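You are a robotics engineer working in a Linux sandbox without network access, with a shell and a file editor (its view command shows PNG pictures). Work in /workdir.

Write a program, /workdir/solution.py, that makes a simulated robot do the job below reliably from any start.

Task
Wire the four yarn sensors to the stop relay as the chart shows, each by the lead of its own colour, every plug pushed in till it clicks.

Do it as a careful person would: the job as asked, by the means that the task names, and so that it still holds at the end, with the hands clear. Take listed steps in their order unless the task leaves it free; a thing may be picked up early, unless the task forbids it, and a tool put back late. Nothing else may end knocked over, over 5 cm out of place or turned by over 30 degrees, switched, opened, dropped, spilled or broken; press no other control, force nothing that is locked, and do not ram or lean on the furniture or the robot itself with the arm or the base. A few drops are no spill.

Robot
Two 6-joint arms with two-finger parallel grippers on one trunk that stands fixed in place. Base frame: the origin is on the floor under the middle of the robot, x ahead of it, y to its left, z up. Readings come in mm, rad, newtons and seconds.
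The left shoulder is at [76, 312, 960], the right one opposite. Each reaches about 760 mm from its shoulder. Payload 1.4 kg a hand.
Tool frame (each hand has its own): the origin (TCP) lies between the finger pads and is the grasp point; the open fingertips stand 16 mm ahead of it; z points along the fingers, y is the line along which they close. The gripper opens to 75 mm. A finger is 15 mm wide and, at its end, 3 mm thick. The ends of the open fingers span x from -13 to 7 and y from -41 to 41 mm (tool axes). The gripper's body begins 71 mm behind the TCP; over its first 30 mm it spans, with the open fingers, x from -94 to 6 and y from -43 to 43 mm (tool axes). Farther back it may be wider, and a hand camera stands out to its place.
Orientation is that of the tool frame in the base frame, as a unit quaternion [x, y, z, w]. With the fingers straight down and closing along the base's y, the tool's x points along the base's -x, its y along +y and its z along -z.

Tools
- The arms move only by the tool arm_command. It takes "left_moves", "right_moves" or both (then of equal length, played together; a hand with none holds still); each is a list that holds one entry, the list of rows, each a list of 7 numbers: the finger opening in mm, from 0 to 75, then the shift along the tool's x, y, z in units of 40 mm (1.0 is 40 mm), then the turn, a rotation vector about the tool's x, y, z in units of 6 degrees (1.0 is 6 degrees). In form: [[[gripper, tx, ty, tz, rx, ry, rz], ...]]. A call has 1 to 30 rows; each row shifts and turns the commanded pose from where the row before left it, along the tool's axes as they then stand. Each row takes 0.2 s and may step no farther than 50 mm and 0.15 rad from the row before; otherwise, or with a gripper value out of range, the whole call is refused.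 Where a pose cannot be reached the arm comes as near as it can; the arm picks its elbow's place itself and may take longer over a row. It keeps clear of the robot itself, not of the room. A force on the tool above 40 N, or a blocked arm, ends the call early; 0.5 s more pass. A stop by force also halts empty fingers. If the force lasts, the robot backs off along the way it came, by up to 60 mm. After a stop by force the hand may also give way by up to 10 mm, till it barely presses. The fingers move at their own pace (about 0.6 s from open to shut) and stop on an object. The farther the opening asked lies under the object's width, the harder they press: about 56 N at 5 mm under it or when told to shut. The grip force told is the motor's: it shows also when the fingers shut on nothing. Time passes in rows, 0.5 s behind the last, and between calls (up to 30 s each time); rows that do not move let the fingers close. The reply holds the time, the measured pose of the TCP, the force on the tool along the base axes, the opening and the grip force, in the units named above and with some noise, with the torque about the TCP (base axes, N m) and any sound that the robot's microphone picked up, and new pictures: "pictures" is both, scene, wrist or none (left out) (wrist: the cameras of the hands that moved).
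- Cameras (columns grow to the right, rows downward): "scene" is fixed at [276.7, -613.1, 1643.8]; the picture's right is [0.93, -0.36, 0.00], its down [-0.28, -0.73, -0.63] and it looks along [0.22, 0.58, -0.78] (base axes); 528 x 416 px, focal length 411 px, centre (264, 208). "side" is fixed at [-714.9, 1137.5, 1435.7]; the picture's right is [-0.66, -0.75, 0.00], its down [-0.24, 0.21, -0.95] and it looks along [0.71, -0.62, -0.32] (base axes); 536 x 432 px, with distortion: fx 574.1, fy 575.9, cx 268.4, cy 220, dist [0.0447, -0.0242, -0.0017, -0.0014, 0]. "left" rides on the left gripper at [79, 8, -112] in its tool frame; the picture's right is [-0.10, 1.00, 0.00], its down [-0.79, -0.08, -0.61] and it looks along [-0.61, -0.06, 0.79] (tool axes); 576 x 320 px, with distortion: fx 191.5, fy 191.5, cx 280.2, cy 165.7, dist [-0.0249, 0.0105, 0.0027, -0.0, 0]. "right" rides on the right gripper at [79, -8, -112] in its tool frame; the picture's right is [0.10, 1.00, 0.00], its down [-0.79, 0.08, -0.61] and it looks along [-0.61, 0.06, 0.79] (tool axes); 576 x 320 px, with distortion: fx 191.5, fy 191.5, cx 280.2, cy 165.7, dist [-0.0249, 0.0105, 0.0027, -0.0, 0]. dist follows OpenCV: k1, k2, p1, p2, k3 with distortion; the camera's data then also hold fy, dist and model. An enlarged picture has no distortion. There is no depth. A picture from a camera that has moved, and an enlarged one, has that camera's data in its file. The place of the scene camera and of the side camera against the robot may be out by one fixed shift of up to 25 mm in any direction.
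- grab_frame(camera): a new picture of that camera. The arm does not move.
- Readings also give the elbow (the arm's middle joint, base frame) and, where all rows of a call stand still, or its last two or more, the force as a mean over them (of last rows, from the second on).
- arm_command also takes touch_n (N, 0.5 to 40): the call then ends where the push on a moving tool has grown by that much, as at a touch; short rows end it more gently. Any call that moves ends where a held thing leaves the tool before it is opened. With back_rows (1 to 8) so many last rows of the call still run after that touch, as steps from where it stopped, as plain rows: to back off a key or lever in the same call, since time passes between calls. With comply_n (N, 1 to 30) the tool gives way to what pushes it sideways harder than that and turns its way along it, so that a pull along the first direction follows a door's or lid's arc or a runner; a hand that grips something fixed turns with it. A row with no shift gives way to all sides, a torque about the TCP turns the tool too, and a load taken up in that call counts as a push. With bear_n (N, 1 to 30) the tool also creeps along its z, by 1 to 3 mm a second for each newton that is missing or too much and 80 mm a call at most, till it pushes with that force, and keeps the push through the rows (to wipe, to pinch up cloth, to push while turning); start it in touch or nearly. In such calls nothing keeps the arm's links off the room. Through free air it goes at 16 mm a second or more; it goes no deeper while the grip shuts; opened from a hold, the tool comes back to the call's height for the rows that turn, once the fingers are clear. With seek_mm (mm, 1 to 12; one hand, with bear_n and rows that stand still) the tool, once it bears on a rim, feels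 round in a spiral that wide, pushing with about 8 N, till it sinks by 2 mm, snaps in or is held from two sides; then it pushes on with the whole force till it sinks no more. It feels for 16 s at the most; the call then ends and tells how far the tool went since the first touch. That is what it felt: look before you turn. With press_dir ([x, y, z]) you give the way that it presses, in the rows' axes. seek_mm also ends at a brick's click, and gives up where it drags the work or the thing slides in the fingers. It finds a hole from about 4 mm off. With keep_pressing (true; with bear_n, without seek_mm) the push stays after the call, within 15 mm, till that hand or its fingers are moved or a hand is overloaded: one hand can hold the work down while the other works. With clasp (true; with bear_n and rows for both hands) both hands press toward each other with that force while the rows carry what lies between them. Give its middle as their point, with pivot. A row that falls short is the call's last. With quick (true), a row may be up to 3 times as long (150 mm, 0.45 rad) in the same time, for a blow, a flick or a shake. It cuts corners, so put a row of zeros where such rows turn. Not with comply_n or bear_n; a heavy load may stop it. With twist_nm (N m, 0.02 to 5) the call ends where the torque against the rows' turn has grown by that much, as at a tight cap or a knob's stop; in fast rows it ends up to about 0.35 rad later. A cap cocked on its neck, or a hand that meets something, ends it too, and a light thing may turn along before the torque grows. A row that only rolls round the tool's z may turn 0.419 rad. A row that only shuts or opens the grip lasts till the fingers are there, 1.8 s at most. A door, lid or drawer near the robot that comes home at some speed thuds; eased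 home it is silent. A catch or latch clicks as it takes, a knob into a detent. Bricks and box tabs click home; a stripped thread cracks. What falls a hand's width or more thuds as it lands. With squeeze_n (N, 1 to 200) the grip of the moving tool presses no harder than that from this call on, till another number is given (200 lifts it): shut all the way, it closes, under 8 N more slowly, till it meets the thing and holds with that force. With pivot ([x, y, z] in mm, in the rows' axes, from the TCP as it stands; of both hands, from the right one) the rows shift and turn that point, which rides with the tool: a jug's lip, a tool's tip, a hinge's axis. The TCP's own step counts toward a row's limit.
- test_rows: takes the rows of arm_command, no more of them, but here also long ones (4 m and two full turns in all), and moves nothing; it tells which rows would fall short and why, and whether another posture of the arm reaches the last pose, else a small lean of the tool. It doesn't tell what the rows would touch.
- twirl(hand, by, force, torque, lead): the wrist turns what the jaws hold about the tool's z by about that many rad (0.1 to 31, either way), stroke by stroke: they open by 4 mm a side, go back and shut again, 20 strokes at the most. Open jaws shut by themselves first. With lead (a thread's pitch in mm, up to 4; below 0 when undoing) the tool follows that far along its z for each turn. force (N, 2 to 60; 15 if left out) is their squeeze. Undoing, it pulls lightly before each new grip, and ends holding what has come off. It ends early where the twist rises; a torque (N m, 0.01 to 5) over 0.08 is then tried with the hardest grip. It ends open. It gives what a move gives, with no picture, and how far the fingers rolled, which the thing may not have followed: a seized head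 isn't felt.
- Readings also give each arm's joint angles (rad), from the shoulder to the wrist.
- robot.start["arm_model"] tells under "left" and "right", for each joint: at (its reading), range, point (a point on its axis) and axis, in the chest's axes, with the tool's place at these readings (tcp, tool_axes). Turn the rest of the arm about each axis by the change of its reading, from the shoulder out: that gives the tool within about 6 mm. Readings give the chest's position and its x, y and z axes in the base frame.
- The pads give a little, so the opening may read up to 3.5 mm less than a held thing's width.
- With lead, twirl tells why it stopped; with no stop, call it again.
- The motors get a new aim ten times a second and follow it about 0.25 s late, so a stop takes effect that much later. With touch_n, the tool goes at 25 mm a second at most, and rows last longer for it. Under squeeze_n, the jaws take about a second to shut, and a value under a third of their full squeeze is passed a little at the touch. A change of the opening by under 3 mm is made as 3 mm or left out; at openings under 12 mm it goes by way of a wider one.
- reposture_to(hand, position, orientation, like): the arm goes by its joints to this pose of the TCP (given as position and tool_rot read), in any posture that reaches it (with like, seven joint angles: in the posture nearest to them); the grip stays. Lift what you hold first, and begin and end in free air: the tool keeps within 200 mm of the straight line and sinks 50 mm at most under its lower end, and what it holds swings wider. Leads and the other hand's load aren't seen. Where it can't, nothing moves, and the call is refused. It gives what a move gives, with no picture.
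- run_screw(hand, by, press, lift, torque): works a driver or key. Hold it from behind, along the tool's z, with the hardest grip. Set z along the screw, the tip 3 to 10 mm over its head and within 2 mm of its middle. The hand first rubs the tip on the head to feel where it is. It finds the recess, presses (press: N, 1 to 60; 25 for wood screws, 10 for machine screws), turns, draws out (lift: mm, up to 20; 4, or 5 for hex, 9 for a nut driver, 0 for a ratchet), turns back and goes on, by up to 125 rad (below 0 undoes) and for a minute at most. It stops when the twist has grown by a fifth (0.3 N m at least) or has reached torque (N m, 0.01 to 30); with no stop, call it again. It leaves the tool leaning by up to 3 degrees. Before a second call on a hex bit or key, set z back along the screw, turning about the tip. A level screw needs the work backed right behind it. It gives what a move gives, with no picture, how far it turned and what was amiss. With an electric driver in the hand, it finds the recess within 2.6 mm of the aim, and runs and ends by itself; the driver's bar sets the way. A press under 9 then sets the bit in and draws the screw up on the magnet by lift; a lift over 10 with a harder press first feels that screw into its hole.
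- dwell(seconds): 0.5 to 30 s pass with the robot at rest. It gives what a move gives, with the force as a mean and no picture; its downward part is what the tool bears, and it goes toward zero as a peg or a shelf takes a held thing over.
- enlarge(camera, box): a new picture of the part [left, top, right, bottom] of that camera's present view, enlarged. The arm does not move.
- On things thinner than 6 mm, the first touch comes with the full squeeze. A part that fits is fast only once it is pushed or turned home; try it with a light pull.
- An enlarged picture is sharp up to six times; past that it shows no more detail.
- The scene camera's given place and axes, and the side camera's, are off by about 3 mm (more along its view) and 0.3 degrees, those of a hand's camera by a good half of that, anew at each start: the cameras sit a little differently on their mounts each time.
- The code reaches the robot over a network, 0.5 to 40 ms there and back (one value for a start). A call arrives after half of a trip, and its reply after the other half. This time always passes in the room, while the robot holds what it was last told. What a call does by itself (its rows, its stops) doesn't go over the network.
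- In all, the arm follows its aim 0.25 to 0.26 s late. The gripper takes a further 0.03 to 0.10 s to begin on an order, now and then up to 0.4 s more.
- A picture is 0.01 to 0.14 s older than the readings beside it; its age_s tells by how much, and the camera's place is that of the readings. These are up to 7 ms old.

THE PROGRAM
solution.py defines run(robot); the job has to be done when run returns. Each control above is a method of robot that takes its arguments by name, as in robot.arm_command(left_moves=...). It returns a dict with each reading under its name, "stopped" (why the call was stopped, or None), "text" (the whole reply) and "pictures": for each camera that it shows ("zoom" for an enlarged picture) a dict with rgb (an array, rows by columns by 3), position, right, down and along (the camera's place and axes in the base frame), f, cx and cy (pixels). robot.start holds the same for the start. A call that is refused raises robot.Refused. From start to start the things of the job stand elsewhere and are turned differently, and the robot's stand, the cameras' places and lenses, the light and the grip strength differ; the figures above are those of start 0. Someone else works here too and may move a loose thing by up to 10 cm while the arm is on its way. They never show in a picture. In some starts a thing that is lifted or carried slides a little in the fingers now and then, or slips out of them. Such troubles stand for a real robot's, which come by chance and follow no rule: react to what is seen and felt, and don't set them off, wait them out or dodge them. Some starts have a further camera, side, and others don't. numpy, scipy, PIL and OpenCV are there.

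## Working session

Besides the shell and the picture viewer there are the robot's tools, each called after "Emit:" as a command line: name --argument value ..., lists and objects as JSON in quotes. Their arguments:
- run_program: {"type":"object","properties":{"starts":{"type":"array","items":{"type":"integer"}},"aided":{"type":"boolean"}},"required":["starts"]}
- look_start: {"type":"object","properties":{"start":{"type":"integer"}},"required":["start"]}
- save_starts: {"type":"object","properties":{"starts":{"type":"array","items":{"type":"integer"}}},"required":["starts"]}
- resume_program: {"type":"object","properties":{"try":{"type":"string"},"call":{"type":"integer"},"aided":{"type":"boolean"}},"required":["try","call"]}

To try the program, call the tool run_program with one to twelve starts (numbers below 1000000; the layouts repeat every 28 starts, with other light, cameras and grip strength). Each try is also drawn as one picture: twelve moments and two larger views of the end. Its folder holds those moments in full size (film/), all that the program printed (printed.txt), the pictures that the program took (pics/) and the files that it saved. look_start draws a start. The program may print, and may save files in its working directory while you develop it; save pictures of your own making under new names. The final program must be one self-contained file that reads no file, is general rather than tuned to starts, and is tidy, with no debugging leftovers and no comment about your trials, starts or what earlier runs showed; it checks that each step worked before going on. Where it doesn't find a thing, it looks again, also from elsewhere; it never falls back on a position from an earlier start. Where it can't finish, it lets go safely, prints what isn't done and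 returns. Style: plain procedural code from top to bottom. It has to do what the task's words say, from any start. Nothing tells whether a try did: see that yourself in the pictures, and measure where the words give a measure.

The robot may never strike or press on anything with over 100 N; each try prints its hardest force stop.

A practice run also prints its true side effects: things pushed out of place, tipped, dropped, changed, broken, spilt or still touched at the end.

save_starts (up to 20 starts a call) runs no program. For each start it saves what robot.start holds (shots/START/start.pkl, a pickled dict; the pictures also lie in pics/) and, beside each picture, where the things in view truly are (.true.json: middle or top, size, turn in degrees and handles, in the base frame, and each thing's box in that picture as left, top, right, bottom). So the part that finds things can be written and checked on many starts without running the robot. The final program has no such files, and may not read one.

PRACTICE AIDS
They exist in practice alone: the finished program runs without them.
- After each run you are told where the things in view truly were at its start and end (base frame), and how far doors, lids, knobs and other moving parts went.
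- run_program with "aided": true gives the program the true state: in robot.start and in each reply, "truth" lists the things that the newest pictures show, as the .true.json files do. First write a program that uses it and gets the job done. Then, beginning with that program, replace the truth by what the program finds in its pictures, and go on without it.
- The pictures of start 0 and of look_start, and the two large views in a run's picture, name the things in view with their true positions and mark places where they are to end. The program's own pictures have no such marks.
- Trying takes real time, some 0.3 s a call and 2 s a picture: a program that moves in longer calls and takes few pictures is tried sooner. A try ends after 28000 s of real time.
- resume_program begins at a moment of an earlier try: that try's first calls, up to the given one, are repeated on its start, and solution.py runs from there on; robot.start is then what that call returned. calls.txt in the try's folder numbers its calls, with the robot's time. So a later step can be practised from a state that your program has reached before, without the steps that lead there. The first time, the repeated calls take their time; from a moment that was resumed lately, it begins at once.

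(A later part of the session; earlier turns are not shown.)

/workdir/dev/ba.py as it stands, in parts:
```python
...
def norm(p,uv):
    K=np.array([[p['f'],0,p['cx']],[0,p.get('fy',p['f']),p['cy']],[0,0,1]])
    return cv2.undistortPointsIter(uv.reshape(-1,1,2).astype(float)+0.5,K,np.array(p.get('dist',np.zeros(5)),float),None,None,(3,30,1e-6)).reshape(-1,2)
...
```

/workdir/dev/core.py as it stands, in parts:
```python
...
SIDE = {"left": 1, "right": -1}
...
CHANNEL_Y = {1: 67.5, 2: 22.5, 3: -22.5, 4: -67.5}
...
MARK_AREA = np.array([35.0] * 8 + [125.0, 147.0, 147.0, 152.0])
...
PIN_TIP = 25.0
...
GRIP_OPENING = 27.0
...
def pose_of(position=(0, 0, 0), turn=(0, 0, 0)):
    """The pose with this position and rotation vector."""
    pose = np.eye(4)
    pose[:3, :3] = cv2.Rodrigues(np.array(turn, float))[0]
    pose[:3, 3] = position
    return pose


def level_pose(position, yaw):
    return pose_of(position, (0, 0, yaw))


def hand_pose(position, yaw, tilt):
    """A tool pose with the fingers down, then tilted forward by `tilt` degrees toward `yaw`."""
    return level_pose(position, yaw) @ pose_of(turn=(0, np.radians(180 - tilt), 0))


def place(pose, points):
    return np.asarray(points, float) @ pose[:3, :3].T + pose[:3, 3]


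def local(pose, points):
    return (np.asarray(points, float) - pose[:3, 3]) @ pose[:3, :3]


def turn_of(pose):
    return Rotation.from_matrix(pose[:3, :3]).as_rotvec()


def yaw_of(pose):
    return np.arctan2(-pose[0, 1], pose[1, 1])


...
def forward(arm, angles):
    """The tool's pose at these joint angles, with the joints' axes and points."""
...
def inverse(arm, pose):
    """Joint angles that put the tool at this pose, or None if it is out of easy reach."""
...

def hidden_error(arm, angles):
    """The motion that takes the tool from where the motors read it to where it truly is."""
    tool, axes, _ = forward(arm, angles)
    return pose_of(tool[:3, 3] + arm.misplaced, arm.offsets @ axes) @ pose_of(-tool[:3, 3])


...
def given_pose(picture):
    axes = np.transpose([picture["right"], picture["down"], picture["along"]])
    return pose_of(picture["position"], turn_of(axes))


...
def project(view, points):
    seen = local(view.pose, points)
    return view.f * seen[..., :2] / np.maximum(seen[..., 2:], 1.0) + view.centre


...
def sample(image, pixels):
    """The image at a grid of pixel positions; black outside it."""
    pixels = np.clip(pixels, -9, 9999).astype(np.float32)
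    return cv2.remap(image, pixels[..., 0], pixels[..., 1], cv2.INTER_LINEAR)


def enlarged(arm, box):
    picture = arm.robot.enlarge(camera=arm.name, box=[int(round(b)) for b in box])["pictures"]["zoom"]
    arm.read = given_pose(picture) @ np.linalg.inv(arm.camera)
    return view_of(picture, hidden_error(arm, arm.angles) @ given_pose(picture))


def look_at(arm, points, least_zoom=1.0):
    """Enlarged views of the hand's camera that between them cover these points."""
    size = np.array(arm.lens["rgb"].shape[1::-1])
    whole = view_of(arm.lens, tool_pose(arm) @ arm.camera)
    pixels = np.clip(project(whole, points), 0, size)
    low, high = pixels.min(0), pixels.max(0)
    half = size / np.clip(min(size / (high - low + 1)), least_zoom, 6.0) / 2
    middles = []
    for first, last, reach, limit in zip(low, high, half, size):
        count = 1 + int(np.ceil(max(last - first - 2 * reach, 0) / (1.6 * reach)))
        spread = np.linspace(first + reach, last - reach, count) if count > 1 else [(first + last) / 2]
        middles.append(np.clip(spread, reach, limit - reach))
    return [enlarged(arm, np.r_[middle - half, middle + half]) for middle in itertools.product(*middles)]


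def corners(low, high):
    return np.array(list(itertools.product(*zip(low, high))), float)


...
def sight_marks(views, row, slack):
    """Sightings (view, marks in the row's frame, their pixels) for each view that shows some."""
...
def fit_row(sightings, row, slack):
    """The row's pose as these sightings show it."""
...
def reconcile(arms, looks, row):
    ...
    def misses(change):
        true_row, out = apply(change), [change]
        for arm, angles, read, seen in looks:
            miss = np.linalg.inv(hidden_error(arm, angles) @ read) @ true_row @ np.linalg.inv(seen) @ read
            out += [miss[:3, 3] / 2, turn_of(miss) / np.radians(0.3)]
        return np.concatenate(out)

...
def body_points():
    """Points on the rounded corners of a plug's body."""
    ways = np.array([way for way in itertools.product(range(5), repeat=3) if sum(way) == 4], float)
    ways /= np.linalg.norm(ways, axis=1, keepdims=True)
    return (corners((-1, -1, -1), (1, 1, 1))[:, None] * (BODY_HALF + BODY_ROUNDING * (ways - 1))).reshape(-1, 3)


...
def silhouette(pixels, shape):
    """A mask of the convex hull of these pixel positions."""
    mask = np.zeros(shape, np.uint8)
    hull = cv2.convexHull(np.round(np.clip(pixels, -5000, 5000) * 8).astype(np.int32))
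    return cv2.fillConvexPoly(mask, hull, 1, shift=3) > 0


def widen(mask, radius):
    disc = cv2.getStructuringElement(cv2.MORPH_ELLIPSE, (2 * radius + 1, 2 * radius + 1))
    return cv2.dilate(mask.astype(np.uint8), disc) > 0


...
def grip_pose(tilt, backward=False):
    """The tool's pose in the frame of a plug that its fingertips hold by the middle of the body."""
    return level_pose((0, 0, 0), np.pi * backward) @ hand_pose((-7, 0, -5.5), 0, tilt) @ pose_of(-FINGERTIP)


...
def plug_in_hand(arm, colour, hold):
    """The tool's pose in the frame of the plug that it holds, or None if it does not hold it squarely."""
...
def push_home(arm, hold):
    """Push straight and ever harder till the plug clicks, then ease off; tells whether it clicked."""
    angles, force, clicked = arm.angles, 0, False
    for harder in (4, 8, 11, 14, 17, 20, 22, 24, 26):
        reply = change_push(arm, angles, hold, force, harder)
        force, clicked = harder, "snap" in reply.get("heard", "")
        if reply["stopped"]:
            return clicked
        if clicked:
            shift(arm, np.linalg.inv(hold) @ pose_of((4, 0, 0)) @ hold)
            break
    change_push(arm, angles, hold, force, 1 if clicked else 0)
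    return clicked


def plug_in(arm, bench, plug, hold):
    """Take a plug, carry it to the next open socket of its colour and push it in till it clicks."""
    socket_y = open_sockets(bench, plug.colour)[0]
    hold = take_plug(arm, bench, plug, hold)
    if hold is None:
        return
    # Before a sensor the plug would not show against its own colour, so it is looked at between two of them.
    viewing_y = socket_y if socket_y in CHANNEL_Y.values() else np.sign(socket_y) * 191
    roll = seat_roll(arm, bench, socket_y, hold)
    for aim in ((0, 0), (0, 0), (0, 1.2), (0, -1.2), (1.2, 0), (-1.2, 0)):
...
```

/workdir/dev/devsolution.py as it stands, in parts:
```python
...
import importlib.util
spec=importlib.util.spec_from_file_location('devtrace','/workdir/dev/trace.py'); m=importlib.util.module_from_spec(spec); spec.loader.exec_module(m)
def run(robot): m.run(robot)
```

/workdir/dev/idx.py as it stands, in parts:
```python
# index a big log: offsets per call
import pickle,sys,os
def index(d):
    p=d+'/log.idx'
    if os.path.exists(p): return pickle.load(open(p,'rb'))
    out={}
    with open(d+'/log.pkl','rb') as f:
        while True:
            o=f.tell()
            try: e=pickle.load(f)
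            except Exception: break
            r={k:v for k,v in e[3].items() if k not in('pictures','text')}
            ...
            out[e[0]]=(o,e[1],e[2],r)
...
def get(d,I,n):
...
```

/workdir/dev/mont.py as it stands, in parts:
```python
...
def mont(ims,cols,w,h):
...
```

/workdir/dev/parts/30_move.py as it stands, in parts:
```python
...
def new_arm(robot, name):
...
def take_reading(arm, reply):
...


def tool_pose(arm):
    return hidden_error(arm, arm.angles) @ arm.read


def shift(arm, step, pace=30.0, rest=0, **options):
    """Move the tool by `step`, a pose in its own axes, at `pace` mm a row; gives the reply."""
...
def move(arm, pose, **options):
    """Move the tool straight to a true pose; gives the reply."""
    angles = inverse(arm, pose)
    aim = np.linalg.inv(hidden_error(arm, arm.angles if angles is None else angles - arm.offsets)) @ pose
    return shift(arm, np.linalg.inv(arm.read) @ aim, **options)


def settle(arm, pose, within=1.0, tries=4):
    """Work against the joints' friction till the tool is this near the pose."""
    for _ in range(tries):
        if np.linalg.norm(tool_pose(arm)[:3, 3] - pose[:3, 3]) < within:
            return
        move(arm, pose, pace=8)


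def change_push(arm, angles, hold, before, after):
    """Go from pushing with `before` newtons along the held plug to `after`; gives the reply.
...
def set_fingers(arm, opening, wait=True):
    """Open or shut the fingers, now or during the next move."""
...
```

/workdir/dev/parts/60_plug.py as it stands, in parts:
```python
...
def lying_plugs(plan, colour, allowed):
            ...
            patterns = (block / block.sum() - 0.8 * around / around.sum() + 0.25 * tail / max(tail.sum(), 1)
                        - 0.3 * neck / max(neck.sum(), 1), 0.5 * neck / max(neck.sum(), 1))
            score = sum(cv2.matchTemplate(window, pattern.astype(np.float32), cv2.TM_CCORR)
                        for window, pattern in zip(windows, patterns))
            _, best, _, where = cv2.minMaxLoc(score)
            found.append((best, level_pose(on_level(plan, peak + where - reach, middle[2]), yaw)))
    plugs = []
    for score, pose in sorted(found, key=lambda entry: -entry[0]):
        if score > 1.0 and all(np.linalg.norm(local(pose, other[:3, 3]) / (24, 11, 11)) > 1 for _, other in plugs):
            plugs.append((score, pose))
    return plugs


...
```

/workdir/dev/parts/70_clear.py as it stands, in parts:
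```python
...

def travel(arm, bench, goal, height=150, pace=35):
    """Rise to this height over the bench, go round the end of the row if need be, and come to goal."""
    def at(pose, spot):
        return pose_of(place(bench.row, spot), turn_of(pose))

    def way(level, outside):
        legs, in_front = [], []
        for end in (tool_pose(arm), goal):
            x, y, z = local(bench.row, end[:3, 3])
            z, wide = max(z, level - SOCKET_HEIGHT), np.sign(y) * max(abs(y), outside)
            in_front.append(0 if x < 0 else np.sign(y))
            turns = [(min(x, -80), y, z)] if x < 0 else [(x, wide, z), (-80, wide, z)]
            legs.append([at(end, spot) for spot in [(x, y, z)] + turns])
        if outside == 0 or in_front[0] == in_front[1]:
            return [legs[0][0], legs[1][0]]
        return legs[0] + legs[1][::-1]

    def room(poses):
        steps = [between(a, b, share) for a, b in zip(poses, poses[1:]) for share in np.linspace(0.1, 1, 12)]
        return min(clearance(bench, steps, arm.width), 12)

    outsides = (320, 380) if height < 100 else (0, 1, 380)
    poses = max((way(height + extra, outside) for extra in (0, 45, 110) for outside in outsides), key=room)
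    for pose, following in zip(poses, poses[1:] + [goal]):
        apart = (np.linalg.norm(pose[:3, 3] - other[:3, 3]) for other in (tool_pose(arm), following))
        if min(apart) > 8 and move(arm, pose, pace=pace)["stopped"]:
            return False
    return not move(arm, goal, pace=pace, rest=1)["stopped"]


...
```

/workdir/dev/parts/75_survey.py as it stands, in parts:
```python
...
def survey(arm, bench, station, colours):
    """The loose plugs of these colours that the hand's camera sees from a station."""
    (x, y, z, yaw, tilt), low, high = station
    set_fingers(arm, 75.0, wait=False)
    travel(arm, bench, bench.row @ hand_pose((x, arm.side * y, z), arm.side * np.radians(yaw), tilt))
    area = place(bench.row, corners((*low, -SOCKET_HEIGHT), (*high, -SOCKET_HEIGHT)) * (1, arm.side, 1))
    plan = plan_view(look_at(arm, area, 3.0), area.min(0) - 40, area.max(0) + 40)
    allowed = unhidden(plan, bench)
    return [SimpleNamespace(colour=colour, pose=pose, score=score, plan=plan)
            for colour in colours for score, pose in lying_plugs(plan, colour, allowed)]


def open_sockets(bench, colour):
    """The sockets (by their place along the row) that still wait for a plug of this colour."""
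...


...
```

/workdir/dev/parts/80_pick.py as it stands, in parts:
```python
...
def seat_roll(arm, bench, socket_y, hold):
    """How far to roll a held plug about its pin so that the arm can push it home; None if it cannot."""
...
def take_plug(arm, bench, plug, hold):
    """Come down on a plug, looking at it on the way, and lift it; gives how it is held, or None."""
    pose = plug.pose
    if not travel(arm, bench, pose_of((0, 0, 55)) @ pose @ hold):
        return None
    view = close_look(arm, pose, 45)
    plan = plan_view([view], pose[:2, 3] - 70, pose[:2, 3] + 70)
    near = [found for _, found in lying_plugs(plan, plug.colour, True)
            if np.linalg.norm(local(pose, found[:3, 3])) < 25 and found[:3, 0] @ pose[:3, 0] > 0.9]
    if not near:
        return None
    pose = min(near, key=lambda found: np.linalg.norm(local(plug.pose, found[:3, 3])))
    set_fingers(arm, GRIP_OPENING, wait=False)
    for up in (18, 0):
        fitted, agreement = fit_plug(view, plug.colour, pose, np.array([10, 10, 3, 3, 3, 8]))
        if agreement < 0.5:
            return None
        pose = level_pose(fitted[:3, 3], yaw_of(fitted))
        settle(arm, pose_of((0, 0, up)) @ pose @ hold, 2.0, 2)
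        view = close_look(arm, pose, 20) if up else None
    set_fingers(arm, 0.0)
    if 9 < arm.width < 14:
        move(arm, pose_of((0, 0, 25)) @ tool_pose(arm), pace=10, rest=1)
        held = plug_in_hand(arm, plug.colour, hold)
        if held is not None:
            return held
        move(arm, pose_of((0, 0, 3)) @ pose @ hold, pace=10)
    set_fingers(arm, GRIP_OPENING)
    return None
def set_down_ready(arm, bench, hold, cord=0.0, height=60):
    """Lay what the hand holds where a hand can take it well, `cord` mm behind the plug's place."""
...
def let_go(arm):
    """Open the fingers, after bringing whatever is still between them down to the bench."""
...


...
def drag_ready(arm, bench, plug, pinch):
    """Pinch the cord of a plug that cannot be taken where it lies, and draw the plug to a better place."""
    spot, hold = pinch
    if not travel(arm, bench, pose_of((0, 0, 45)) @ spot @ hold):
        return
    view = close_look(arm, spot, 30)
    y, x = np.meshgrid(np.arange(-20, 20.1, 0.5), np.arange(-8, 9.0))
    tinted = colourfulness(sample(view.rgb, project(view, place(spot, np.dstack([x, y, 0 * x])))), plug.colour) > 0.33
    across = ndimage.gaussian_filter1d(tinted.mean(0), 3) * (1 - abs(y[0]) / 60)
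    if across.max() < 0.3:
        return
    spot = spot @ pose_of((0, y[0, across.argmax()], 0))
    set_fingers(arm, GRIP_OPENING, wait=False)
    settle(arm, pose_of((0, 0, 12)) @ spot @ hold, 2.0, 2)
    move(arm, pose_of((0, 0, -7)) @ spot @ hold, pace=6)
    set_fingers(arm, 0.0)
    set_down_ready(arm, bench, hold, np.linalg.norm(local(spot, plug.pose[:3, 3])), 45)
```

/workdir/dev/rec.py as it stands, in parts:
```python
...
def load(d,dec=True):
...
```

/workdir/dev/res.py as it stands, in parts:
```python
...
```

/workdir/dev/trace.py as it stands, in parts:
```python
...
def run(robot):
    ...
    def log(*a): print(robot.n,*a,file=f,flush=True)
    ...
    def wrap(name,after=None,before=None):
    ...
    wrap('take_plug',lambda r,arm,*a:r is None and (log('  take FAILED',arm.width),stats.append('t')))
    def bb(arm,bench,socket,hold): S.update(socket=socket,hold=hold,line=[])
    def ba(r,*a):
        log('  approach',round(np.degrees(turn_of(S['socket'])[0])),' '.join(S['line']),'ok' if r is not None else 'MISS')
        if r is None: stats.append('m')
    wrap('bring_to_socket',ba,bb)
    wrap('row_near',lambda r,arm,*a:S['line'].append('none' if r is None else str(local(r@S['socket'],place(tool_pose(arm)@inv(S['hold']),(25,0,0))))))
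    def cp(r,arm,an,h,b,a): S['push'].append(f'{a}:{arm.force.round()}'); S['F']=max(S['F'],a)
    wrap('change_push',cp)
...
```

View /workdir/dev/v/a.png

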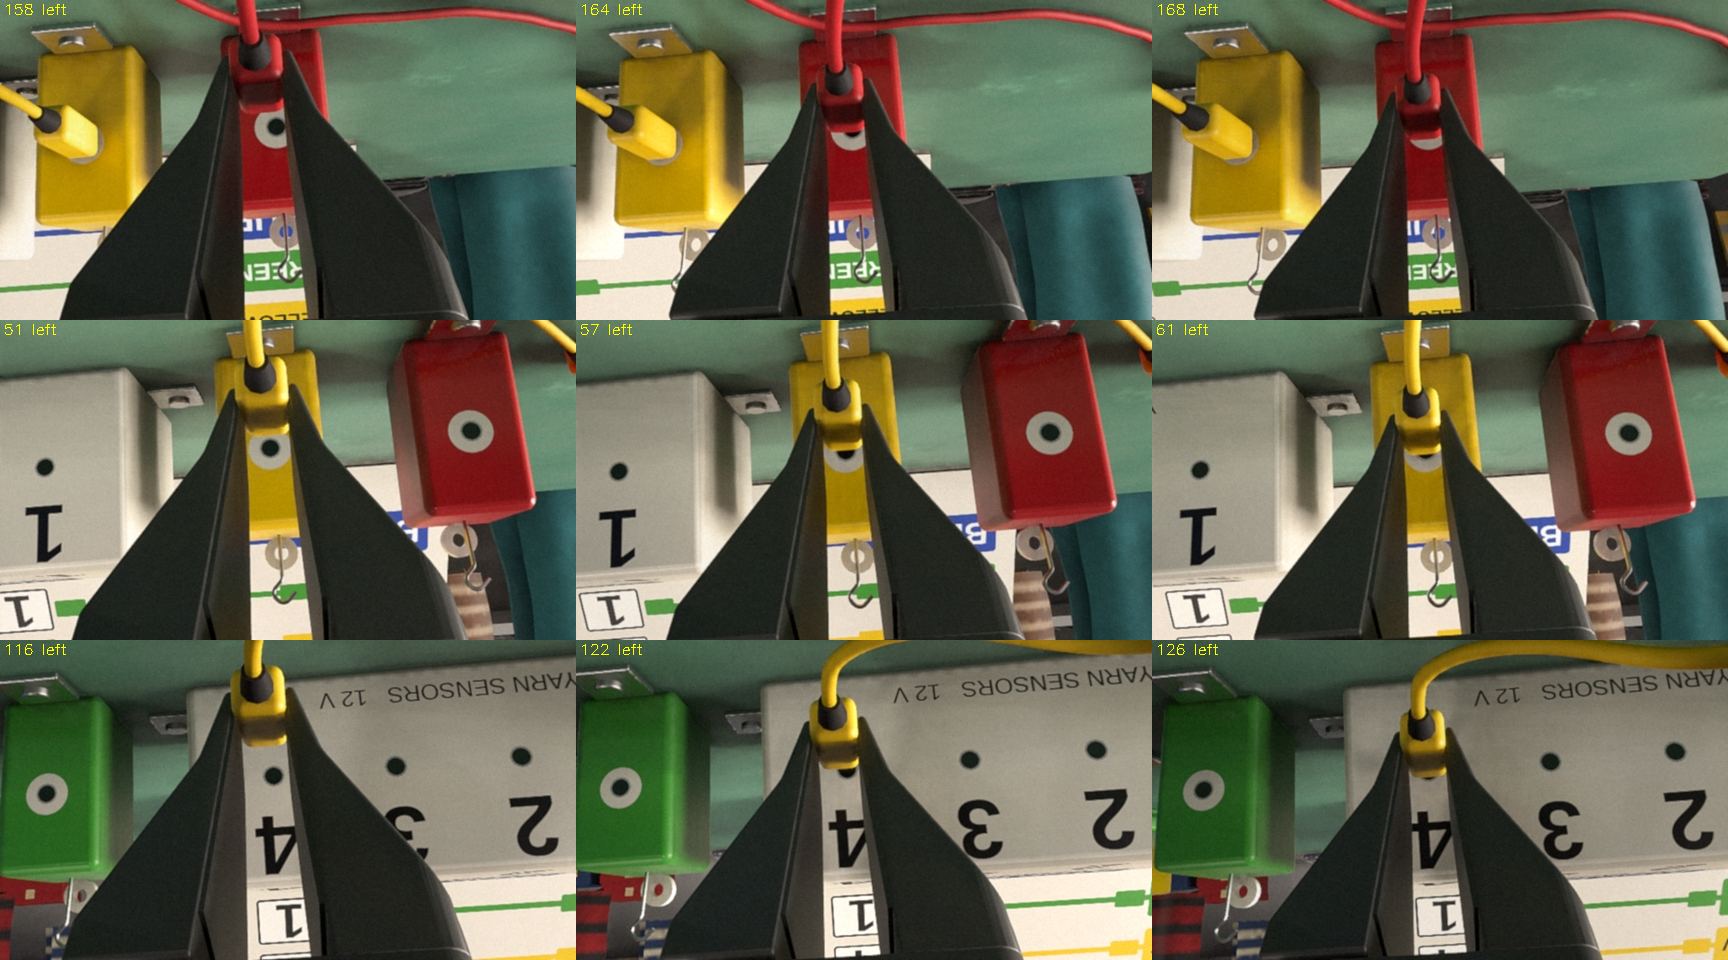

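```bash
cd /workdir/dev; cat > t20.py <<'E'
from res import *
from idx import *
import sys
inv=np.linalg.inv
def track(d,name):
    I=index(d); R=SimpleNamespace(start=get(d,I,0)); arm=new_arm(R,name); cmd=arm.read.copy(); out={}
    for n in sorted(I)[1:]:
        o,k,kw,r=I[n]
        if name+'_moves' in kw:
            for row in kw[name+'_moves'][0]:
                cmd=cmd@pose_of(np.array(row[1:4])*40,np.radians(np.array(row[4:])*6))
            take_reading(arm,r)
            if r['stopped']: cmd=arm.read.copy()
            out[n]=(cmd.copy(),arm.read.copy(),arm.angles.copy(),kw[name+'_moves'][0])
    return arm,out
if __name__=='__main__':
    arm,T=track('../runs/018_start3','right')
    last=None
    for n in [n for n in T if 1280<=n<=1296 or 1183<=n<=1197]:
        cmd,read,q,rows=T[n]; 
        step=np.eye(4)
        for row in rows: step=step@pose_of(np.array(row[1:4])*40,np.radians(np.array(row[4:])*6))
        if last is not None:
            qa,qb,qc=inverse(arm,last),inverse(arm,last@step),inverse(arm,read)
            _,ax,pt=forward(arm,q); J=np.r_[np.cross(ax,read[:3,3]-pt).T,ax.T]; J=np.delete(J,2,1)
            f=lambda a,b:np.linalg.solve(J,np.r_[b[:3,3]-a[:3,3],turn_of(b@inv(a))])*1000
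            print(n,len(rows),(last@step)[:3,3]-last[:3,3],read[:3,3]-last[:3,3],f(last,last@step).round(),f(last,read).round())
        last=read
E
python3 t20.py
```

```text
1184 2 [-0.5 -2.9 -9.4] [ 0.6 -1.8 -4.9] [ -9.  38.  13. -49.  -5.  -7.] [ -7.  22.  13. -44.  -5.  -6.]
1186 5 [ 24.8  35.4 -18.5] [ 25.   32.6 -20.7] [  66.  166. -174.   38.   46.   56.] [  55.  171. -174.   38.   34.   55.]
1188 2 [12.7  3.1  6.4] [12.5  4.   5.9] [ -4.  10. -53.  35.   3. -15.] [ -2.  12. -51.  27.   3. -20.]
1190 2 [ 8.5 -1.9  1. ] [ 8.5 -1.3  2.2] [-17.  14. -32.  18. -10.  -8.] [-14.  10. -28.  11.  -7.  -8.]
1192 2 [ 6.6 -1.4 -1. ] [ 5.4 -1.2 -0.3] [-13.  17. -26.  11. -10.  -7.] [-11.  12. -25.  17.  -9.  -9.]
1194 2 [ 6.3 -0.7 -0.5] [ 6.3 -0.3 -0.9] [-10.  15. -20.   0.  -7.  -6.] [ -9.  17. -24.   5.  -6.  -6.]
1196 1 [ 3.1 -0.4  0.6] [ 1.6  0.9 -0.3] [-5.  4. -9. -0. -2. -3.] [-0.  6. -7.  2. -0.  4.]
1280 2 [-27.1   3.5  -1.4] [-59.1 222.4  21.1] [ 67. -42.  88. -29.  72.  82.] [  355.   512. -1090.   838.    50.   420.]
1281 2 [ -2.1   0.9 -10.2] [-2.1  2.9 -4.4] [  4.  12.  28. -48.  -1.   5.] [  8.   1.  28. -46.   4.   6.]
1283 3 [ 26.1  -2.2 -19.6] [ 24.9   0.7 -18.5] [-47.  92. -82. -19. -22. -44.] [-41.  89. -79. -26. -19. -35.]
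1285 2 [10.4 -1.   2.7] [ 9.7 -0.4  2.4] [-22.  16. -44.  24. -22. -34.] [-19.  12. -31.   8. -18. -27.]
1287 2 [ 8.7 -0.7  1.1] [ 9.  -0.5  0.9] [-17.  18. -41.  23. -16. -23.] [-18.  21. -46.  26. -18. -25.]
1289 2 [ 5.2 -0.1  1.4] [4.9 0.4 1.9] [-11.  11. -31.  21. -12.  -7.] [-10.  12. -34.  26. -14.  -6.]
1291 2 [ 5.2 -0.6 -0. ] [ 5.1 -0.2 -0.2] [-11.   9. -16.   2. -12. -13.] [ -9.  11. -20.   5.  -9. -14.]
1293 1 [ 3.  -0.8  0.5] [ 2.1 -0.2  0.3] [ -8.   4. -11.   6. -12.  -7.] [ -7.   6. -16.  12. -15.  -9.]
1295 2 [ 5.1 -0.3  0.1] [ 5.4 -1.5  0.5] [ -8.  11. -22.   8.  -4.  -7.] [ -9.   7. -14.   3.  -2.  -4.]
1296 5 [25.4  0.9 15.4] [ 4.3 -1.4  0.3] [-19.  -9.  -9. -68.  48.   2.] [ -6.   1.   1. -13.   4.  -1.]
```

```bash
cd /workdir/dev; cat build.sh; python3 - <<'E'
import re
def sub(f,a,b):
    p='parts/'+f; s=open(p).read(); assert s.count(a)==1,(f,a,s.count(a)); open(p,'w').write(s.replace(a,b))
s=open('parts/20_geom.py').read()
s=s[:s.index('def hidden_error')]+'''def corrected(arm, pose, angles, sense=1):
    """The true pose of a tool that the motors read at this pose; with sense -1, the other way round."""
    turn = pose_of(turn=sense * arm.offsets @ forward(arm, angles)[1])
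    return pose_of(pose[:3, 3] + sense * arm.misplaced, turn_of(turn @ pose))
'''
open('parts/20_geom.py','w').write(s)
sub('30_move.py','return hidden_error(arm, arm.angles) @ arm.read','return corrected(arm, arm.read, arm.angles)')
sub('30_move.py','aim = np.linalg.inv(hidden_error(arm, arm.angles if angles is None else angles - arm.offsets)) @ pose','aim = corrected(arm, pose, arm.angles if angles is None else angles - arm.offsets, -1)')
sub('40_see.py','hidden_error(arm, arm.angles) @ given_pose(picture)','tool_pose(arm) @ arm.camera')
sub('50_row.py','hidden_error(arm, angles) @ read','corrected(arm, read, angles)')
E
cat > ed.py <<'E'
def sub(f,a,b):
    p='/workdir/dev/parts/'+f if '/' not in f else f; s=open(p).read(); assert s.count(a)==1,(f,a,s.count(a)); open(p,'w').write(s.replace(a,b))
E
cat > t10.py <<'E'
from res import *
from idx import *
import core,os,glob
from mont import mont
inv=np.linalg.inv
class Log:
    def __init__(s,run,base=None):
        s.d=sorted(glob.glob('/workdir/runs/'+run))[-1]; b='/workdir/runs/'+base if base else s.d
        s.I=index(s.d); R=SimpleNamespace(start=get(b,index(b),0))
        s.row,cal=pickle.load(open(b+'/cal.pkl','rb')); s.arms={n:new_arm(R,n) for n in SIDE}
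        for a,c in zip(s.arms.values(),cal): a.offsets,a.misplaced=c
    def view(s,n):
        name=s.I[n][2]['camera']; arm=s.arms[name]; m=n
        while name+'_position' not in s.I[m][3]: m-=1
        take_reading(arm,s.I[m][3]); r=get(s.d,s.I,n)
        arm.robot=SimpleNamespace(enlarge=lambda **k:r)
        return enlarged(arm,[0,0,1,1]),arm
E
cat > parts/85_insert.py <<'E'


# ---------------------------------------------------------------- plugging in

def hole_offset(view, socket, plug, slack):
    """Where a socket's hole is in its frame, from the rim that shows above the held plug; None if none shows."""
    scale, radius = 6, np.sqrt(MARK_AREA[0] / np.pi)
    y, z = np.meshgrid(*[np.arange(-(slack + 5) * scale, (slack + 5) * scale + 1) / scale] * 2)
    pixels = project(view, place(socket, np.dstack([0 * y, y, z])))
    hidden = silhouette(project(view, place(plug, body_points())), view.rgb.shape[:2]).astype(np.float32)
    shown = ~widen(sample(hidden, pixels) > 0.5, 4)
    grey = cv2.GaussianBlur(sample(view.rgb.astype(np.float32), pixels).min(2), (0, 0), 1.0)
    rise_z, rise_y = np.gradient(np.clip(grey / np.percentile(grey, 97), 0.2, 0.8)) * shown
    ring_y, ring_z = np.meshgrid(*[np.arange(-5 * scale, 5 * scale + 1) / scale] * 2)
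    bearing = np.arctan2(ring_y, ring_z)
    ring = np.exp(-((np.hypot(ring_y, ring_z) - radius) / 0.35) ** 2)
    score = 0
    for way in np.radians(np.arange(-75, 76, 15)):
        edges = np.hypot(rise_y, rise_z) * np.exp(-((np.arctan2(rise_y, rise_z) - way) / 0.35) ** 2)
        arc = ring * np.exp(-((bearing - way) / 0.2) ** 2)
        score = score + cv2.matchTemplate(edges.astype(np.float32), (arc / arc.sum()).astype(np.float32), cv2.TM_CCORR)
    _, best, _, where = cv2.minMaxLoc(score)
    return np.append(0, np.array(where) / scale - slack), best, grey, shown
E
git -C /workdir status >/dev/null 2>&1 || echo nogit
sed -n '/^def bring_to_socket/,/^# -----.*the job/p' core.py | head -n -3 > /tmp/rest.py; (echo; echo; cat /tmp/rest.py) >> parts/85_insert.py; cd ..; bash dev/build.sh; cd dev
cat > t21.py <<'E'
from t10 import *
L=Log('018*'); ims=[]
for n0,col,sy in ((49,'yellow',154),(114,'yellow',-67.5),(156,'red',228),(1282,'green',67.5),(1324,'blue',-228)):
    while L.I[n0][1]!='enlarge': n0+=1
    v,arm=L.view(n0); core.close_look=lambda *a:v
    hold=core.plug_in_hand(arm,col,grip_pose(36)); print(col,n0,hold is not None and round(np.degrees(np.arctan2(hold[0,2],-hold[2,2]))))
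    k=0
    for n in range(n0+1,n0+14):
        if L.I[n][1]!='enlarge' or k==6: continue
        k+=1; v,arm=L.view(n); S=L.row@pose_of((0,sy,0)); P=tool_pose(arm)@inv(hold)
        o,b,g,sh=hole_offset(v,S,P,9); print(' ',n,o[1:],round(b,2),local(S@pose_of(o),place(P,(25,0,0))))
        im=np.dstack([g,g,g*sh]).astype(np.uint8); cv2.circle(im,tuple(((o[1:]+14)*6).round().astype(int).tolist()),20,(255,0,255)); ims.append(cv2.resize(im[::-1],None,fx=1.3,fy=1.3))
cv2.imwrite('v/a.png',mont(ims,6,220,220)[...,::-1])
E
python3 t21.py
```

```text
#!/bin/bash
# concatenates the parts into dev/core.py
cd /workdir; cat dev/parts/*.py > dev/core.py
nogit
yellow 49 38
  51 [-1.5 -0.8] 0.91 [-32.3   1.7   2.1]
  53 [ 0.3 -0.7] 0.82 [-22.2  -2.2  -1.6]
  55 [ 0.5 -0.3] 0.97 [-10.4  -1.7  -1.3]
  57 [ 0.7 -0.3] 0.92 [-7.   0.4 -1.1]
  59 [9.  3.7] 0.09 [ 1.3 -9.1 -2.9]
  61 [ 0.8 -0.8] 0.53 [ 1.5 -0.2 -1.8]
yellow 114 37
  116 [-0.7  2. ] 0.91 [-35.   -0.3  -3.1]
  118 [-1.3  2.7] 0.92 [-20.5  -0.9  -0.8]
  120 [-0.7  2.5] 0.95 [-12.1  -0.4  -0.8]
  122 [-0.5  2.3] 0.93 [-8.4 -1.6 -0.4]
  124 [-1.7  2.3] 0.47 [-1.2 -0.7 -0.6]
  126 [-0.7  3.2] 0.32 [ 1.3  0.4 -0.9]
red 156 38
  158 [ 1.2 -1.5] 0.79 [-35.   -2.8   1.5]
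  160 [ 1.2 -1.2] 0.87 [-20.6  -2.4   2.2]
  162 [ 1.3 -1. ] 0.79 [-16.3  -1.1   1.9]
  164 [ 1.2 -0.7] 0.66 [-7.8 -1.5  0.4]
  166 [ 0.3 -0.7] 0.65 [-4.1 -0.6 -0.8]
  168 [9.  3.7] 0.05 [-0.1 -9.1 -2.9]
green 1282 37
  1284 [2.3 3. ] 0.92 [-34.9   2.   -1.4]
  1286 [2.3 3.3] 0.89 [-25.2   2.    0.3]
  1288 [2. 4.] 0.94 [-16.5   1.9   0.3]
  1290 [1.8 4. ] 0.69 [-11.8   2.4   1.6]
  1292 [1.7 4.3] 0.48 [-6.5  2.8  1.3]
  1294 [-4.5  8. ] 0.12 [-4.7  8.7 -2.6]
blue 1325 37
  1327 [ 5.5 -0.5] 0.24 [-33.6  -0.8   0. ]
  1329 [-4.8  5.2] 0.55 [-21.2   5.2  -6.4]
  1331 [-4.8  5.5] 0.41 [-14.5   6.6  -6.8]
  1333 [-4.8  6. ] 0.64 [-7.4  4.8 -5.3]
  1335 [-5.2  5.7] 0.56 [-3.4  6.  -8.3]
  1337 [-4.3  5.8] 0.56 [ 0.2  5.8 -6.7]
```

View /workdir/dev/v/a.png

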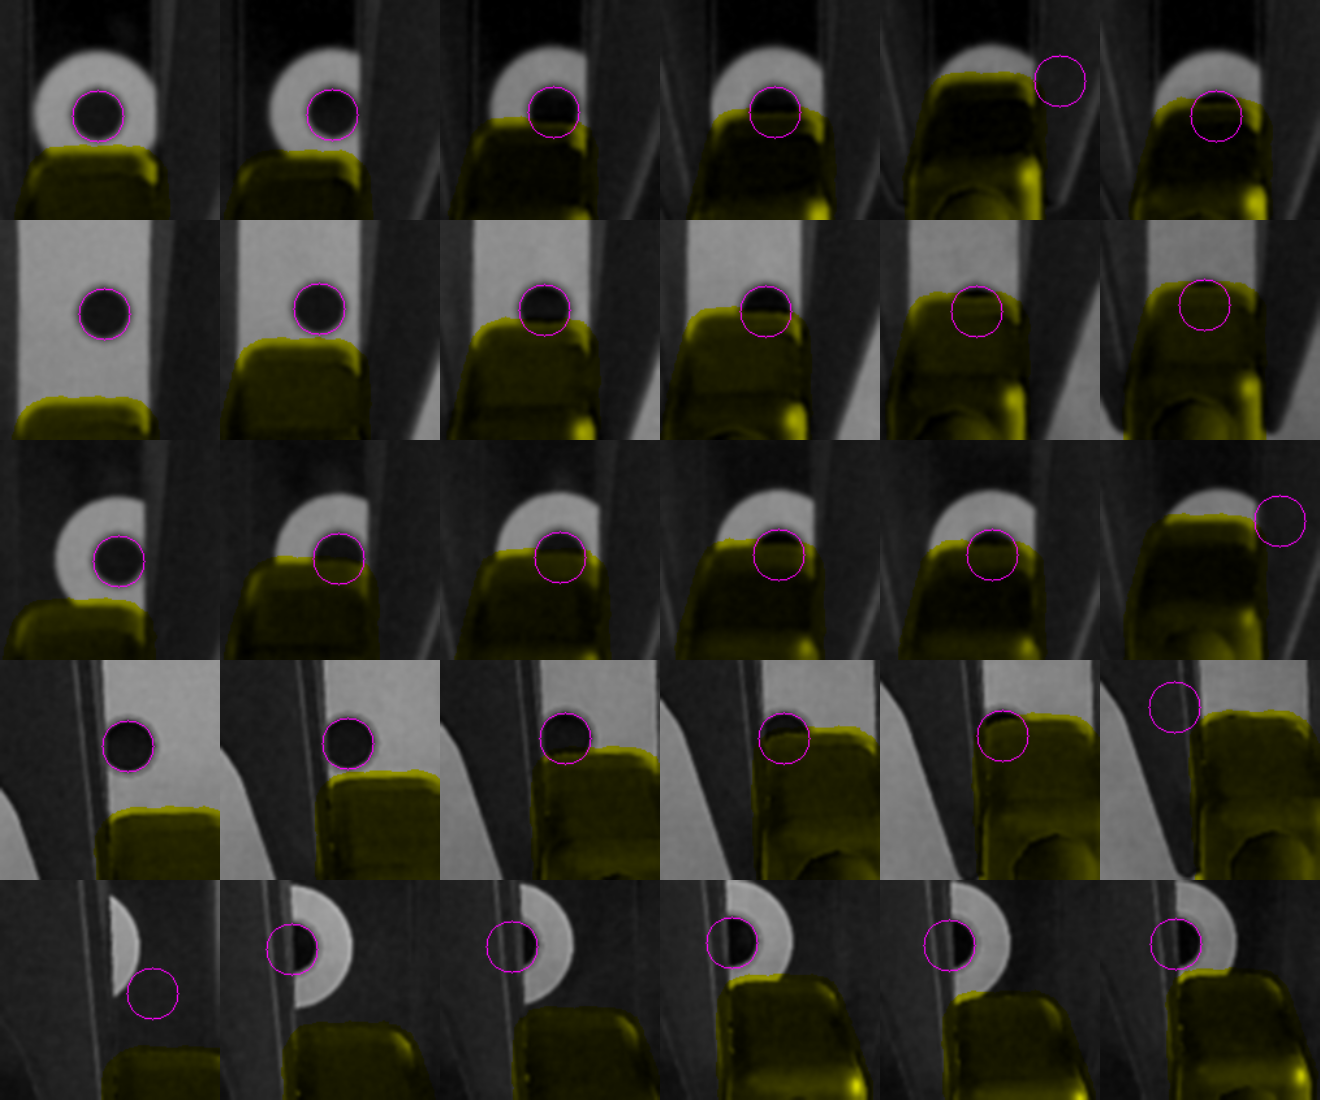

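```bash
cd /workdir/dev; cat > parts/85_insert.py <<'E'


# ---------------------------------------------------------------- plugging in

def sight_hole(view, row, socket_y, plug, slack):
    """A list with the sighting of a socket's hole, if the top of its rim shows above the held plug."""
    scale, radius = 6, np.sqrt(MARK_AREA[0] / np.pi)
    y, z = np.meshgrid(*[np.arange(-(slack + 5) * scale, (slack + 5) * scale + 1) / scale] * 2)
    pixels = project(view, place(row, np.dstack([0 * y, y + socket_y, z])))
    hidden = silhouette(project(view, place(plug, body_points())), view.rgb.shape[:2]).astype(np.float32)
    shown = ~widen(sample(hidden, pixels) > 0.5, 4)
    grey = cv2.GaussianBlur(sample(view.rgb.astype(np.float32), pixels).min(2), (0, 0), 1.0)
    rise_z, rise_y = np.gradient(np.clip(grey / max(np.percentile(grey, 97), 60), 0.2, 0.8)) * shown
    ring_y, ring_z = np.meshgrid(*[np.arange(-5 * scale, 5 * scale + 1) / scale] * 2)
    ring = np.exp(-((np.hypot(ring_y, ring_z) - radius) / 0.35) ** 2)
    score = 0
    for way in np.radians(np.arange(-75, 76, 15)):
        edges = np.hypot(rise_y, rise_z) * np.exp(-((np.arctan2(rise_y, rise_z) - way) / 0.35) ** 2)
        arc = ring * np.exp(-((np.arctan2(ring_y, ring_z) - way) / 0.2) ** 2)
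        score = score + cv2.matchTemplate(np.float32(edges), np.float32(arc / arc.sum()), cv2.TM_CCORR)
    _, best, _, (column, line) = cv2.minMaxLoc(score)
    middle = pixels[line + 5 * scale, column + 5 * scale]
    return [(view, np.array([[0.0, socket_y, 0.0]]), middle[None])] if best > 0.3 else []


def row_near(arm, row, socket_y, hold, slack):
    """The row's pose as the hand's camera sees it near a socket, and whether anything showed there."""
    middle = np.clip(socket_y, -130, 130)
    view = look_at(arm, place(row, corners((0, middle - 115, -10), (0, middle + 115, 35))))[0]
    sightings = sight_marks([view], row, 25)
    rough = fit_row(sightings, row, slack) if sightings else row
    sightings += sight_hole(view, rough, socket_y, tool_pose(arm) @ np.linalg.inv(hold), 4 if sightings else 9)
    return (fit_row(sightings, row, slack), True) if sightings else (row, False)


def bring_to_socket(arm, bench, socket_y, aim, hold):
    """Lead the pin into the mouth of its hole by eye; tells whether it got there.

    The way rises a little, so that the hole stays in view and no joint turns back through its friction.
    """
    row, grip = bench.row, aim @ pose_of((-PIN_TIP, 0, 0)) @ hold
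    for gaps in ((34, 22, 13, 7, 2.5, -1.5), (20, 13, 7, 2.5, -1.5), (20, 13, 7, 2.5, -1.5)):
        for gap in gaps:
            pose = row @ pose_of((-gap, socket_y + 0.05 * arm.side * gap, -0.3 * gap)) @ grip
            if move(arm, pose, pace=max(gap / 3, 4))["stopped"] or arm.width < 9:
                return False
            row, seen = row_near(arm, row, socket_y, hold, 25 if gap > 20 else 6)
        miss = local(row, (tool_pose(arm) @ np.linalg.inv(grip))[:3, 3]) - (0, socket_y, 0)
        if seen and np.linalg.norm(miss[1:]) < 1.4:
            return True
    return False


def push_home(arm, hold):
    """Push straight and ever harder till the plug clicks, then ease off; tells whether it clicked."""
    angles, force, clicked = arm.angles, 0, False
    for harder in (4, 8, 11, 14, 17, 20, 22, 24, 26):
        reply = change_push(arm, angles, hold, force, harder)
        force, clicked = harder, "snap" in reply.get("heard", "")
        if reply["stopped"]:
            return clicked
        if clicked:
            shift(arm, np.linalg.inv(hold) @ pose_of((4, 0, 0)) @ hold)
            break
    change_push(arm, angles, hold, force, 1 if clicked else 0)
    return clicked


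def plug_in(arm, bench, plug, hold):
    """Take a plug, carry it to the next open socket of its colour and push it in till it clicks."""
    socket_y = open_sockets(bench, plug.colour)[0]
    hold = take_plug(arm, bench, plug, hold)
    if hold is None:
        return
    # Before a sensor the plug would not show against its own colour, so it is looked at between two of them.
    viewing_y = socket_y if socket_y in CHANNEL_Y.values() else np.sign(socket_y) * 191
    roll = seat_roll(arm, bench, socket_y, hold)
    for up in (0, 1.2, -1.2):
        if roll is None or not travel(arm, bench, bench.row @ pose_of((-85, viewing_y, 15), (roll, 0, 0)) @ hold,
                                      75, pace=18):
            break
        seen = plug_in_hand(arm, plug.colour, hold)
        if seen is None:
            break
        hold, roll = seen, seat_roll(arm, bench, socket_y, seen)
        if roll is None:
            break
        if bring_to_socket(arm, bench, socket_y, pose_of((0, 0, up), (roll, 0, 0)), hold) and push_home(arm, hold):
            set_fingers(arm, 22.0)
            move(arm, tool_pose(arm) @ pose_of((0, 0, -45)), pace=12)
            bench.seated.add(socket_y)
            return
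        shift(arm, np.linalg.inv(hold) @ pose_of((-30, 0, 0)) @ hold, pace=10)
    if arm.width > 6:
        set_down_ready(arm, bench, hold)
    let_go(arm)
E
python3 - <<'E'
from ed import sub
sub('30_move.py','''    """Work against the joints' friction till the tool is this near the pose."""
    for _ in range(tries):
        if np.linalg.norm(tool_pose(arm)[:3, 3] - pose[:3, 3]) < within:
            return
        move(arm, pose, pace=8)
''','''    """Work against the joints' friction till the tool is this near the pose; False if it meets something."""
    for _ in range(tries):
        if np.linalg.norm(tool_pose(arm)[:3, 3] - pose[:3, 3]) > within and move(arm, pose, pace=8)["stopped"]:
            return False
        if np.linalg.norm(tool_pose(arm)[:3, 3] - pose[:3, 3]) > 15:
            return False
    return True
''')
sub('30_move.py','within=1.0, tries=4','within=2.0, tries=2')
sub('80_pick.py','''    pose = plug.pose
    if not travel''','''    pose = plug.pose
    set_fingers(arm, GRIP_OPENING, wait=False)
    if not travel''')
sub('80_pick.py','''    set_fingers(arm, GRIP_OPENING, wait=False)
    for up in (18, 0):''','''    for up in (18, 0):''')
sub('80_pick.py','''        if agreement < 0.5:
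            return None
        pose = level_pose(fitted[:3, 3], yaw_of(fitted))
        settle(arm, pose_of((0, 0, up)) @ pose @ hold, 2.0, 2)
''','''        pose = level_pose(fitted[:3, 3], yaw_of(fitted))
        if agreement < 0.5 or not settle(arm, pose_of((0, 0, up)) @ pose @ hold):
            return None
''')
sub('80_pick.py','''    spot, hold = pinch
''','''    spot, hold = pinch
    set_fingers(arm, GRIP_OPENING, wait=False)
''')
sub('80_pick.py','''    if across.max() < 0.3:
        return
    spot = spot @ pose_of((0, y[0, across.argmax()], 0))
    set_fingers(arm, GRIP_OPENING, wait=False)
    settle(arm, pose_of((0, 0, 12)) @ spot @ hold, 2.0, 2)
''','''    spot = spot @ pose_of((0, y[0, across.argmax()], 0))
    if across.max() < 0.3 or not settle(arm, pose_of((0, 0, 12)) @ spot @ hold):
        return
''')
sub('60_plug.py','score > 1.0 and','score > 1.1 and')
# travel: open the fingers only on the last leg; keep waypoints within reach
sub('70_clear.py','''def travel(arm, bench, goal, height=150, pace=35):
    """Rise to this height over the bench, go round the end of the row if need be, and come to goal."""
    def at(pose, spot):
        return pose_of(place(bench.row, spot), turn_of(pose))
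''','''def within_reach(arm, pose):
    """This pose, or the nearest one toward the robot that the arm reaches."""
    nearer = (pose_of((-back, 0, 0)) @ pose for back in (0, 15, 30, 50, 75))
    return next((near for near in nearer if inverse(arm, near) is not None), pose)


def travel(arm, bench, goal, height=150, pace=35, opening=None):
    """Rise to this height over the bench, go round the end of the row if need be, and come to goal.

    The fingers go to `opening` on the last leg.  Tells whether the way was free.
    """
    def at(pose, spot):
        return pose_of(place(bench.row, spot), turn_of(pose))
''')
sub('70_clear.py','''        if min(apart) > 8 and move(arm, pose, pace=pace)["stopped"]:
            return False
''','''        if min(apart) > 8 and move(arm, within_reach(arm, pose), pace=pace)["stopped"]:
            return False
    arm.opening = opening or arm.opening
''')
sub('75_survey.py','''    set_fingers(arm, 75.0, wait=False)
    travel(arm, bench, bench.row @ hand_pose((x, arm.side * y, z), arm.side * np.radians(yaw), tilt))
''','''    travel(arm, bench, bench.row @ hand_pose((x, arm.side * y, z), arm.side * np.radians(yaw), tilt), opening=75.0)
''')
sub('90_run.py','''    set_fingers(arm, 75.0, wait=False)
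    travel(arm, bench, bench.row @ hand_pose((-80, arm.side * 130, 110), 0, 35))
''','''    travel(arm, bench, bench.row @ hand_pose((-80, arm.side * 130, 110), 0, 35), opening=75.0)
''')
T='/workdir/dev/trace.py'
sub(T,'''    def bb(arm,bench,socket,hold): S.update(socket=socket,hold=hold,line=[])
    def ba(r,*a):
        log('  approach',round(np.degrees(turn_of(S['socket'])[0])),' '.join(S['line']),'ok' if r is not None else 'MISS')
        if r is None: stats.append('m')
    wrap('bring_to_socket',ba,bb)
    wrap('row_near',lambda r,arm,*a:S['line'].append('none' if r is None else str(local(r@S['socket'],place(tool_pose(arm)@inv(S['hold']),(25,0,0))))))
''','''    def ba(r,arm,bench,sy,aim,hold):
        log('  approach',round(np.degrees(turn_of(aim)[0])),aim[2,3],' '.join(S['line']),'ok' if r else 'MISS')
        stats.append('m'*((len(S['line'])-2)//5+(not r)))
    wrap('bring_to_socket',ba,lambda *a:S.update(line=[]))
    wrap('sight_marks',lambda r,*a:S.update(marks=sum(len(s[1]) for s in r)))
    wrap('sight_hole',lambda r,*a:S.update(hole='h'*len(r)))
    wrap('row_near',lambda r,arm,row,sy,hold,sl:S['line'].append('%d%s(%.1f,%.1f,%.1f)'%(S['marks'],S['hole'],*(local(r[0],place(tool_pose(arm)@inv(hold),(25,0,0)))-(0,sy,0)))))
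''')
sub('/workdir/dev/rec.py','''            s.n+=1
            r=fn''','''            s.n+=1
            if s.n>int(open('/workdir/dev/cap.txt').read()): raise RuntimeError('call cap')
            r=fn''')
E
echo 650 > cap.txt; cd ..; bash dev/build.sh; grep 'out of reach' runs/018_start3/trace.txt | sed -E 's/.*\(row [0-9]+: ([^;]*); short by ([0-9.]+) mm.*\] (\([^)]*\)).*/\1 \2 \3/' | cut -c1-100 | sort | uniq -c | sort -rn | head -20; python3 -c "
import pickle,numpy as np
s=pickle.load(open('shots/3/start.pkl','rb')); m=s['arm_model']['left']
for k in m: print(k,np.round(m[k],2).tolist())"
```

```text
      1 the arm is stretched 17.0 (686,-313,924|34)
      1 joint 4 at its end (1 is at the shoulder) 9.0 (502,-200,1039|-1)
      1 joint 4 at its end (1 is at the shoulder) 8.0 (503,-200,1038|-0)
      1 joint 4 at its end (1 is at the shoulder) 8.0 (503,-198,1036|-1)
      1 joint 4 at its end (1 is at the shoulder) 36.0 (504,-203,1040|-1)
      1 joint 4 at its end (1 is at the shoulder) 36.0 (463,196,1037|0)
      1 joint 4 at its end (1 is at the shoulder) 35.0 (507,-206,1038|-0)
      1 joint 4 at its end (1 is at the shoulder) 35.0 (462,195,1040|1)
      1 joint 4 at its end (1 is at the shoulder) 24.0 (450,177,1034|0)
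      1 joint 4 at its end (1 is at the shoulder) 23.0 (448,178,1037|1)
      1 joint 4 at its end (1 is at the shoulder) 22.0 (557,335,838|1)
      1 joint 4 at its end (1 is at the shoulder) 17.0 (563,316,903|83)
      1 joint 4 at its end (1 is at the shoulder) 14.0 (551,341,909|69)
      1 joint 4 at its end (1 is at the shoulder) 13.0 (458,188,1036|0)
      1 joint 4 at its end (1 is at the shoulder) 13.0 (457,187,1037|1)
      1 joint 4 at its end (1 is at the shoulder) 13.0 (455,188,1037|0)
      1 joint 4 at its end (1 is at the shoulder) 12.0 (458,187,1037|1)
      1 joint 4 at its end (1 is at the shoulder) 11.0 (458,189,1036|0)
      1 joint 4 at its end (1 is at the shoulder) 10.0 (555,393,845|-95)
      1 joint 4 at its end (1 is at the shoulder) 10.0 (534,396,908|-84)
at [-0.58, 0.09, 0.0, 1.7, 1.34, 1.58, -0.58]
range [[-2.58, 3.02], [-1.54, 2.06], [0.0, 0.0], [0.03, 3.05], [-1.54, 1.54], [0.03, 3.11], [-2.06, 2.06]]
point [[60.0, 300.0, -40.9], [76.7, 311.0, 0.0], [76.7, 311.0, 0.0], [95.9, 323.6, 263.0], [306.5, 462.1, 268.3], [340.2, 484.3, 194.7], [307.3, 463.1, 159.0]]
axis [[0.0, 0.0, -1.0], [-0.55, 0.84, 0.0], [0.0, 0.0, 0.0], [-0.55, 0.84, 0.0], [-0.55, 0.84, 0.0], [0.84, 0.55, 0.01], [-0.0, -0.01, 1.0]]Traceback (most recent call last):
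  File "<string>", line 4, in <module>
    for k in m: print(k,np.round(m[k],2).tolist())
                        ~~~~~~~~^^^^^^^^
    return _wrapfunc(a, 'round', decimals=decimals, out=out)
    return _wrapit(obj, method, *args, **kwds)
    result = getattr(arr, method)(*args, **kwds)
numpy._core._exceptions._UFuncOutputCastingError: Cannot cast ufunc 'multiply' output from dtype('float64') to dtype('bool') with casting rule 'same_kind'
```

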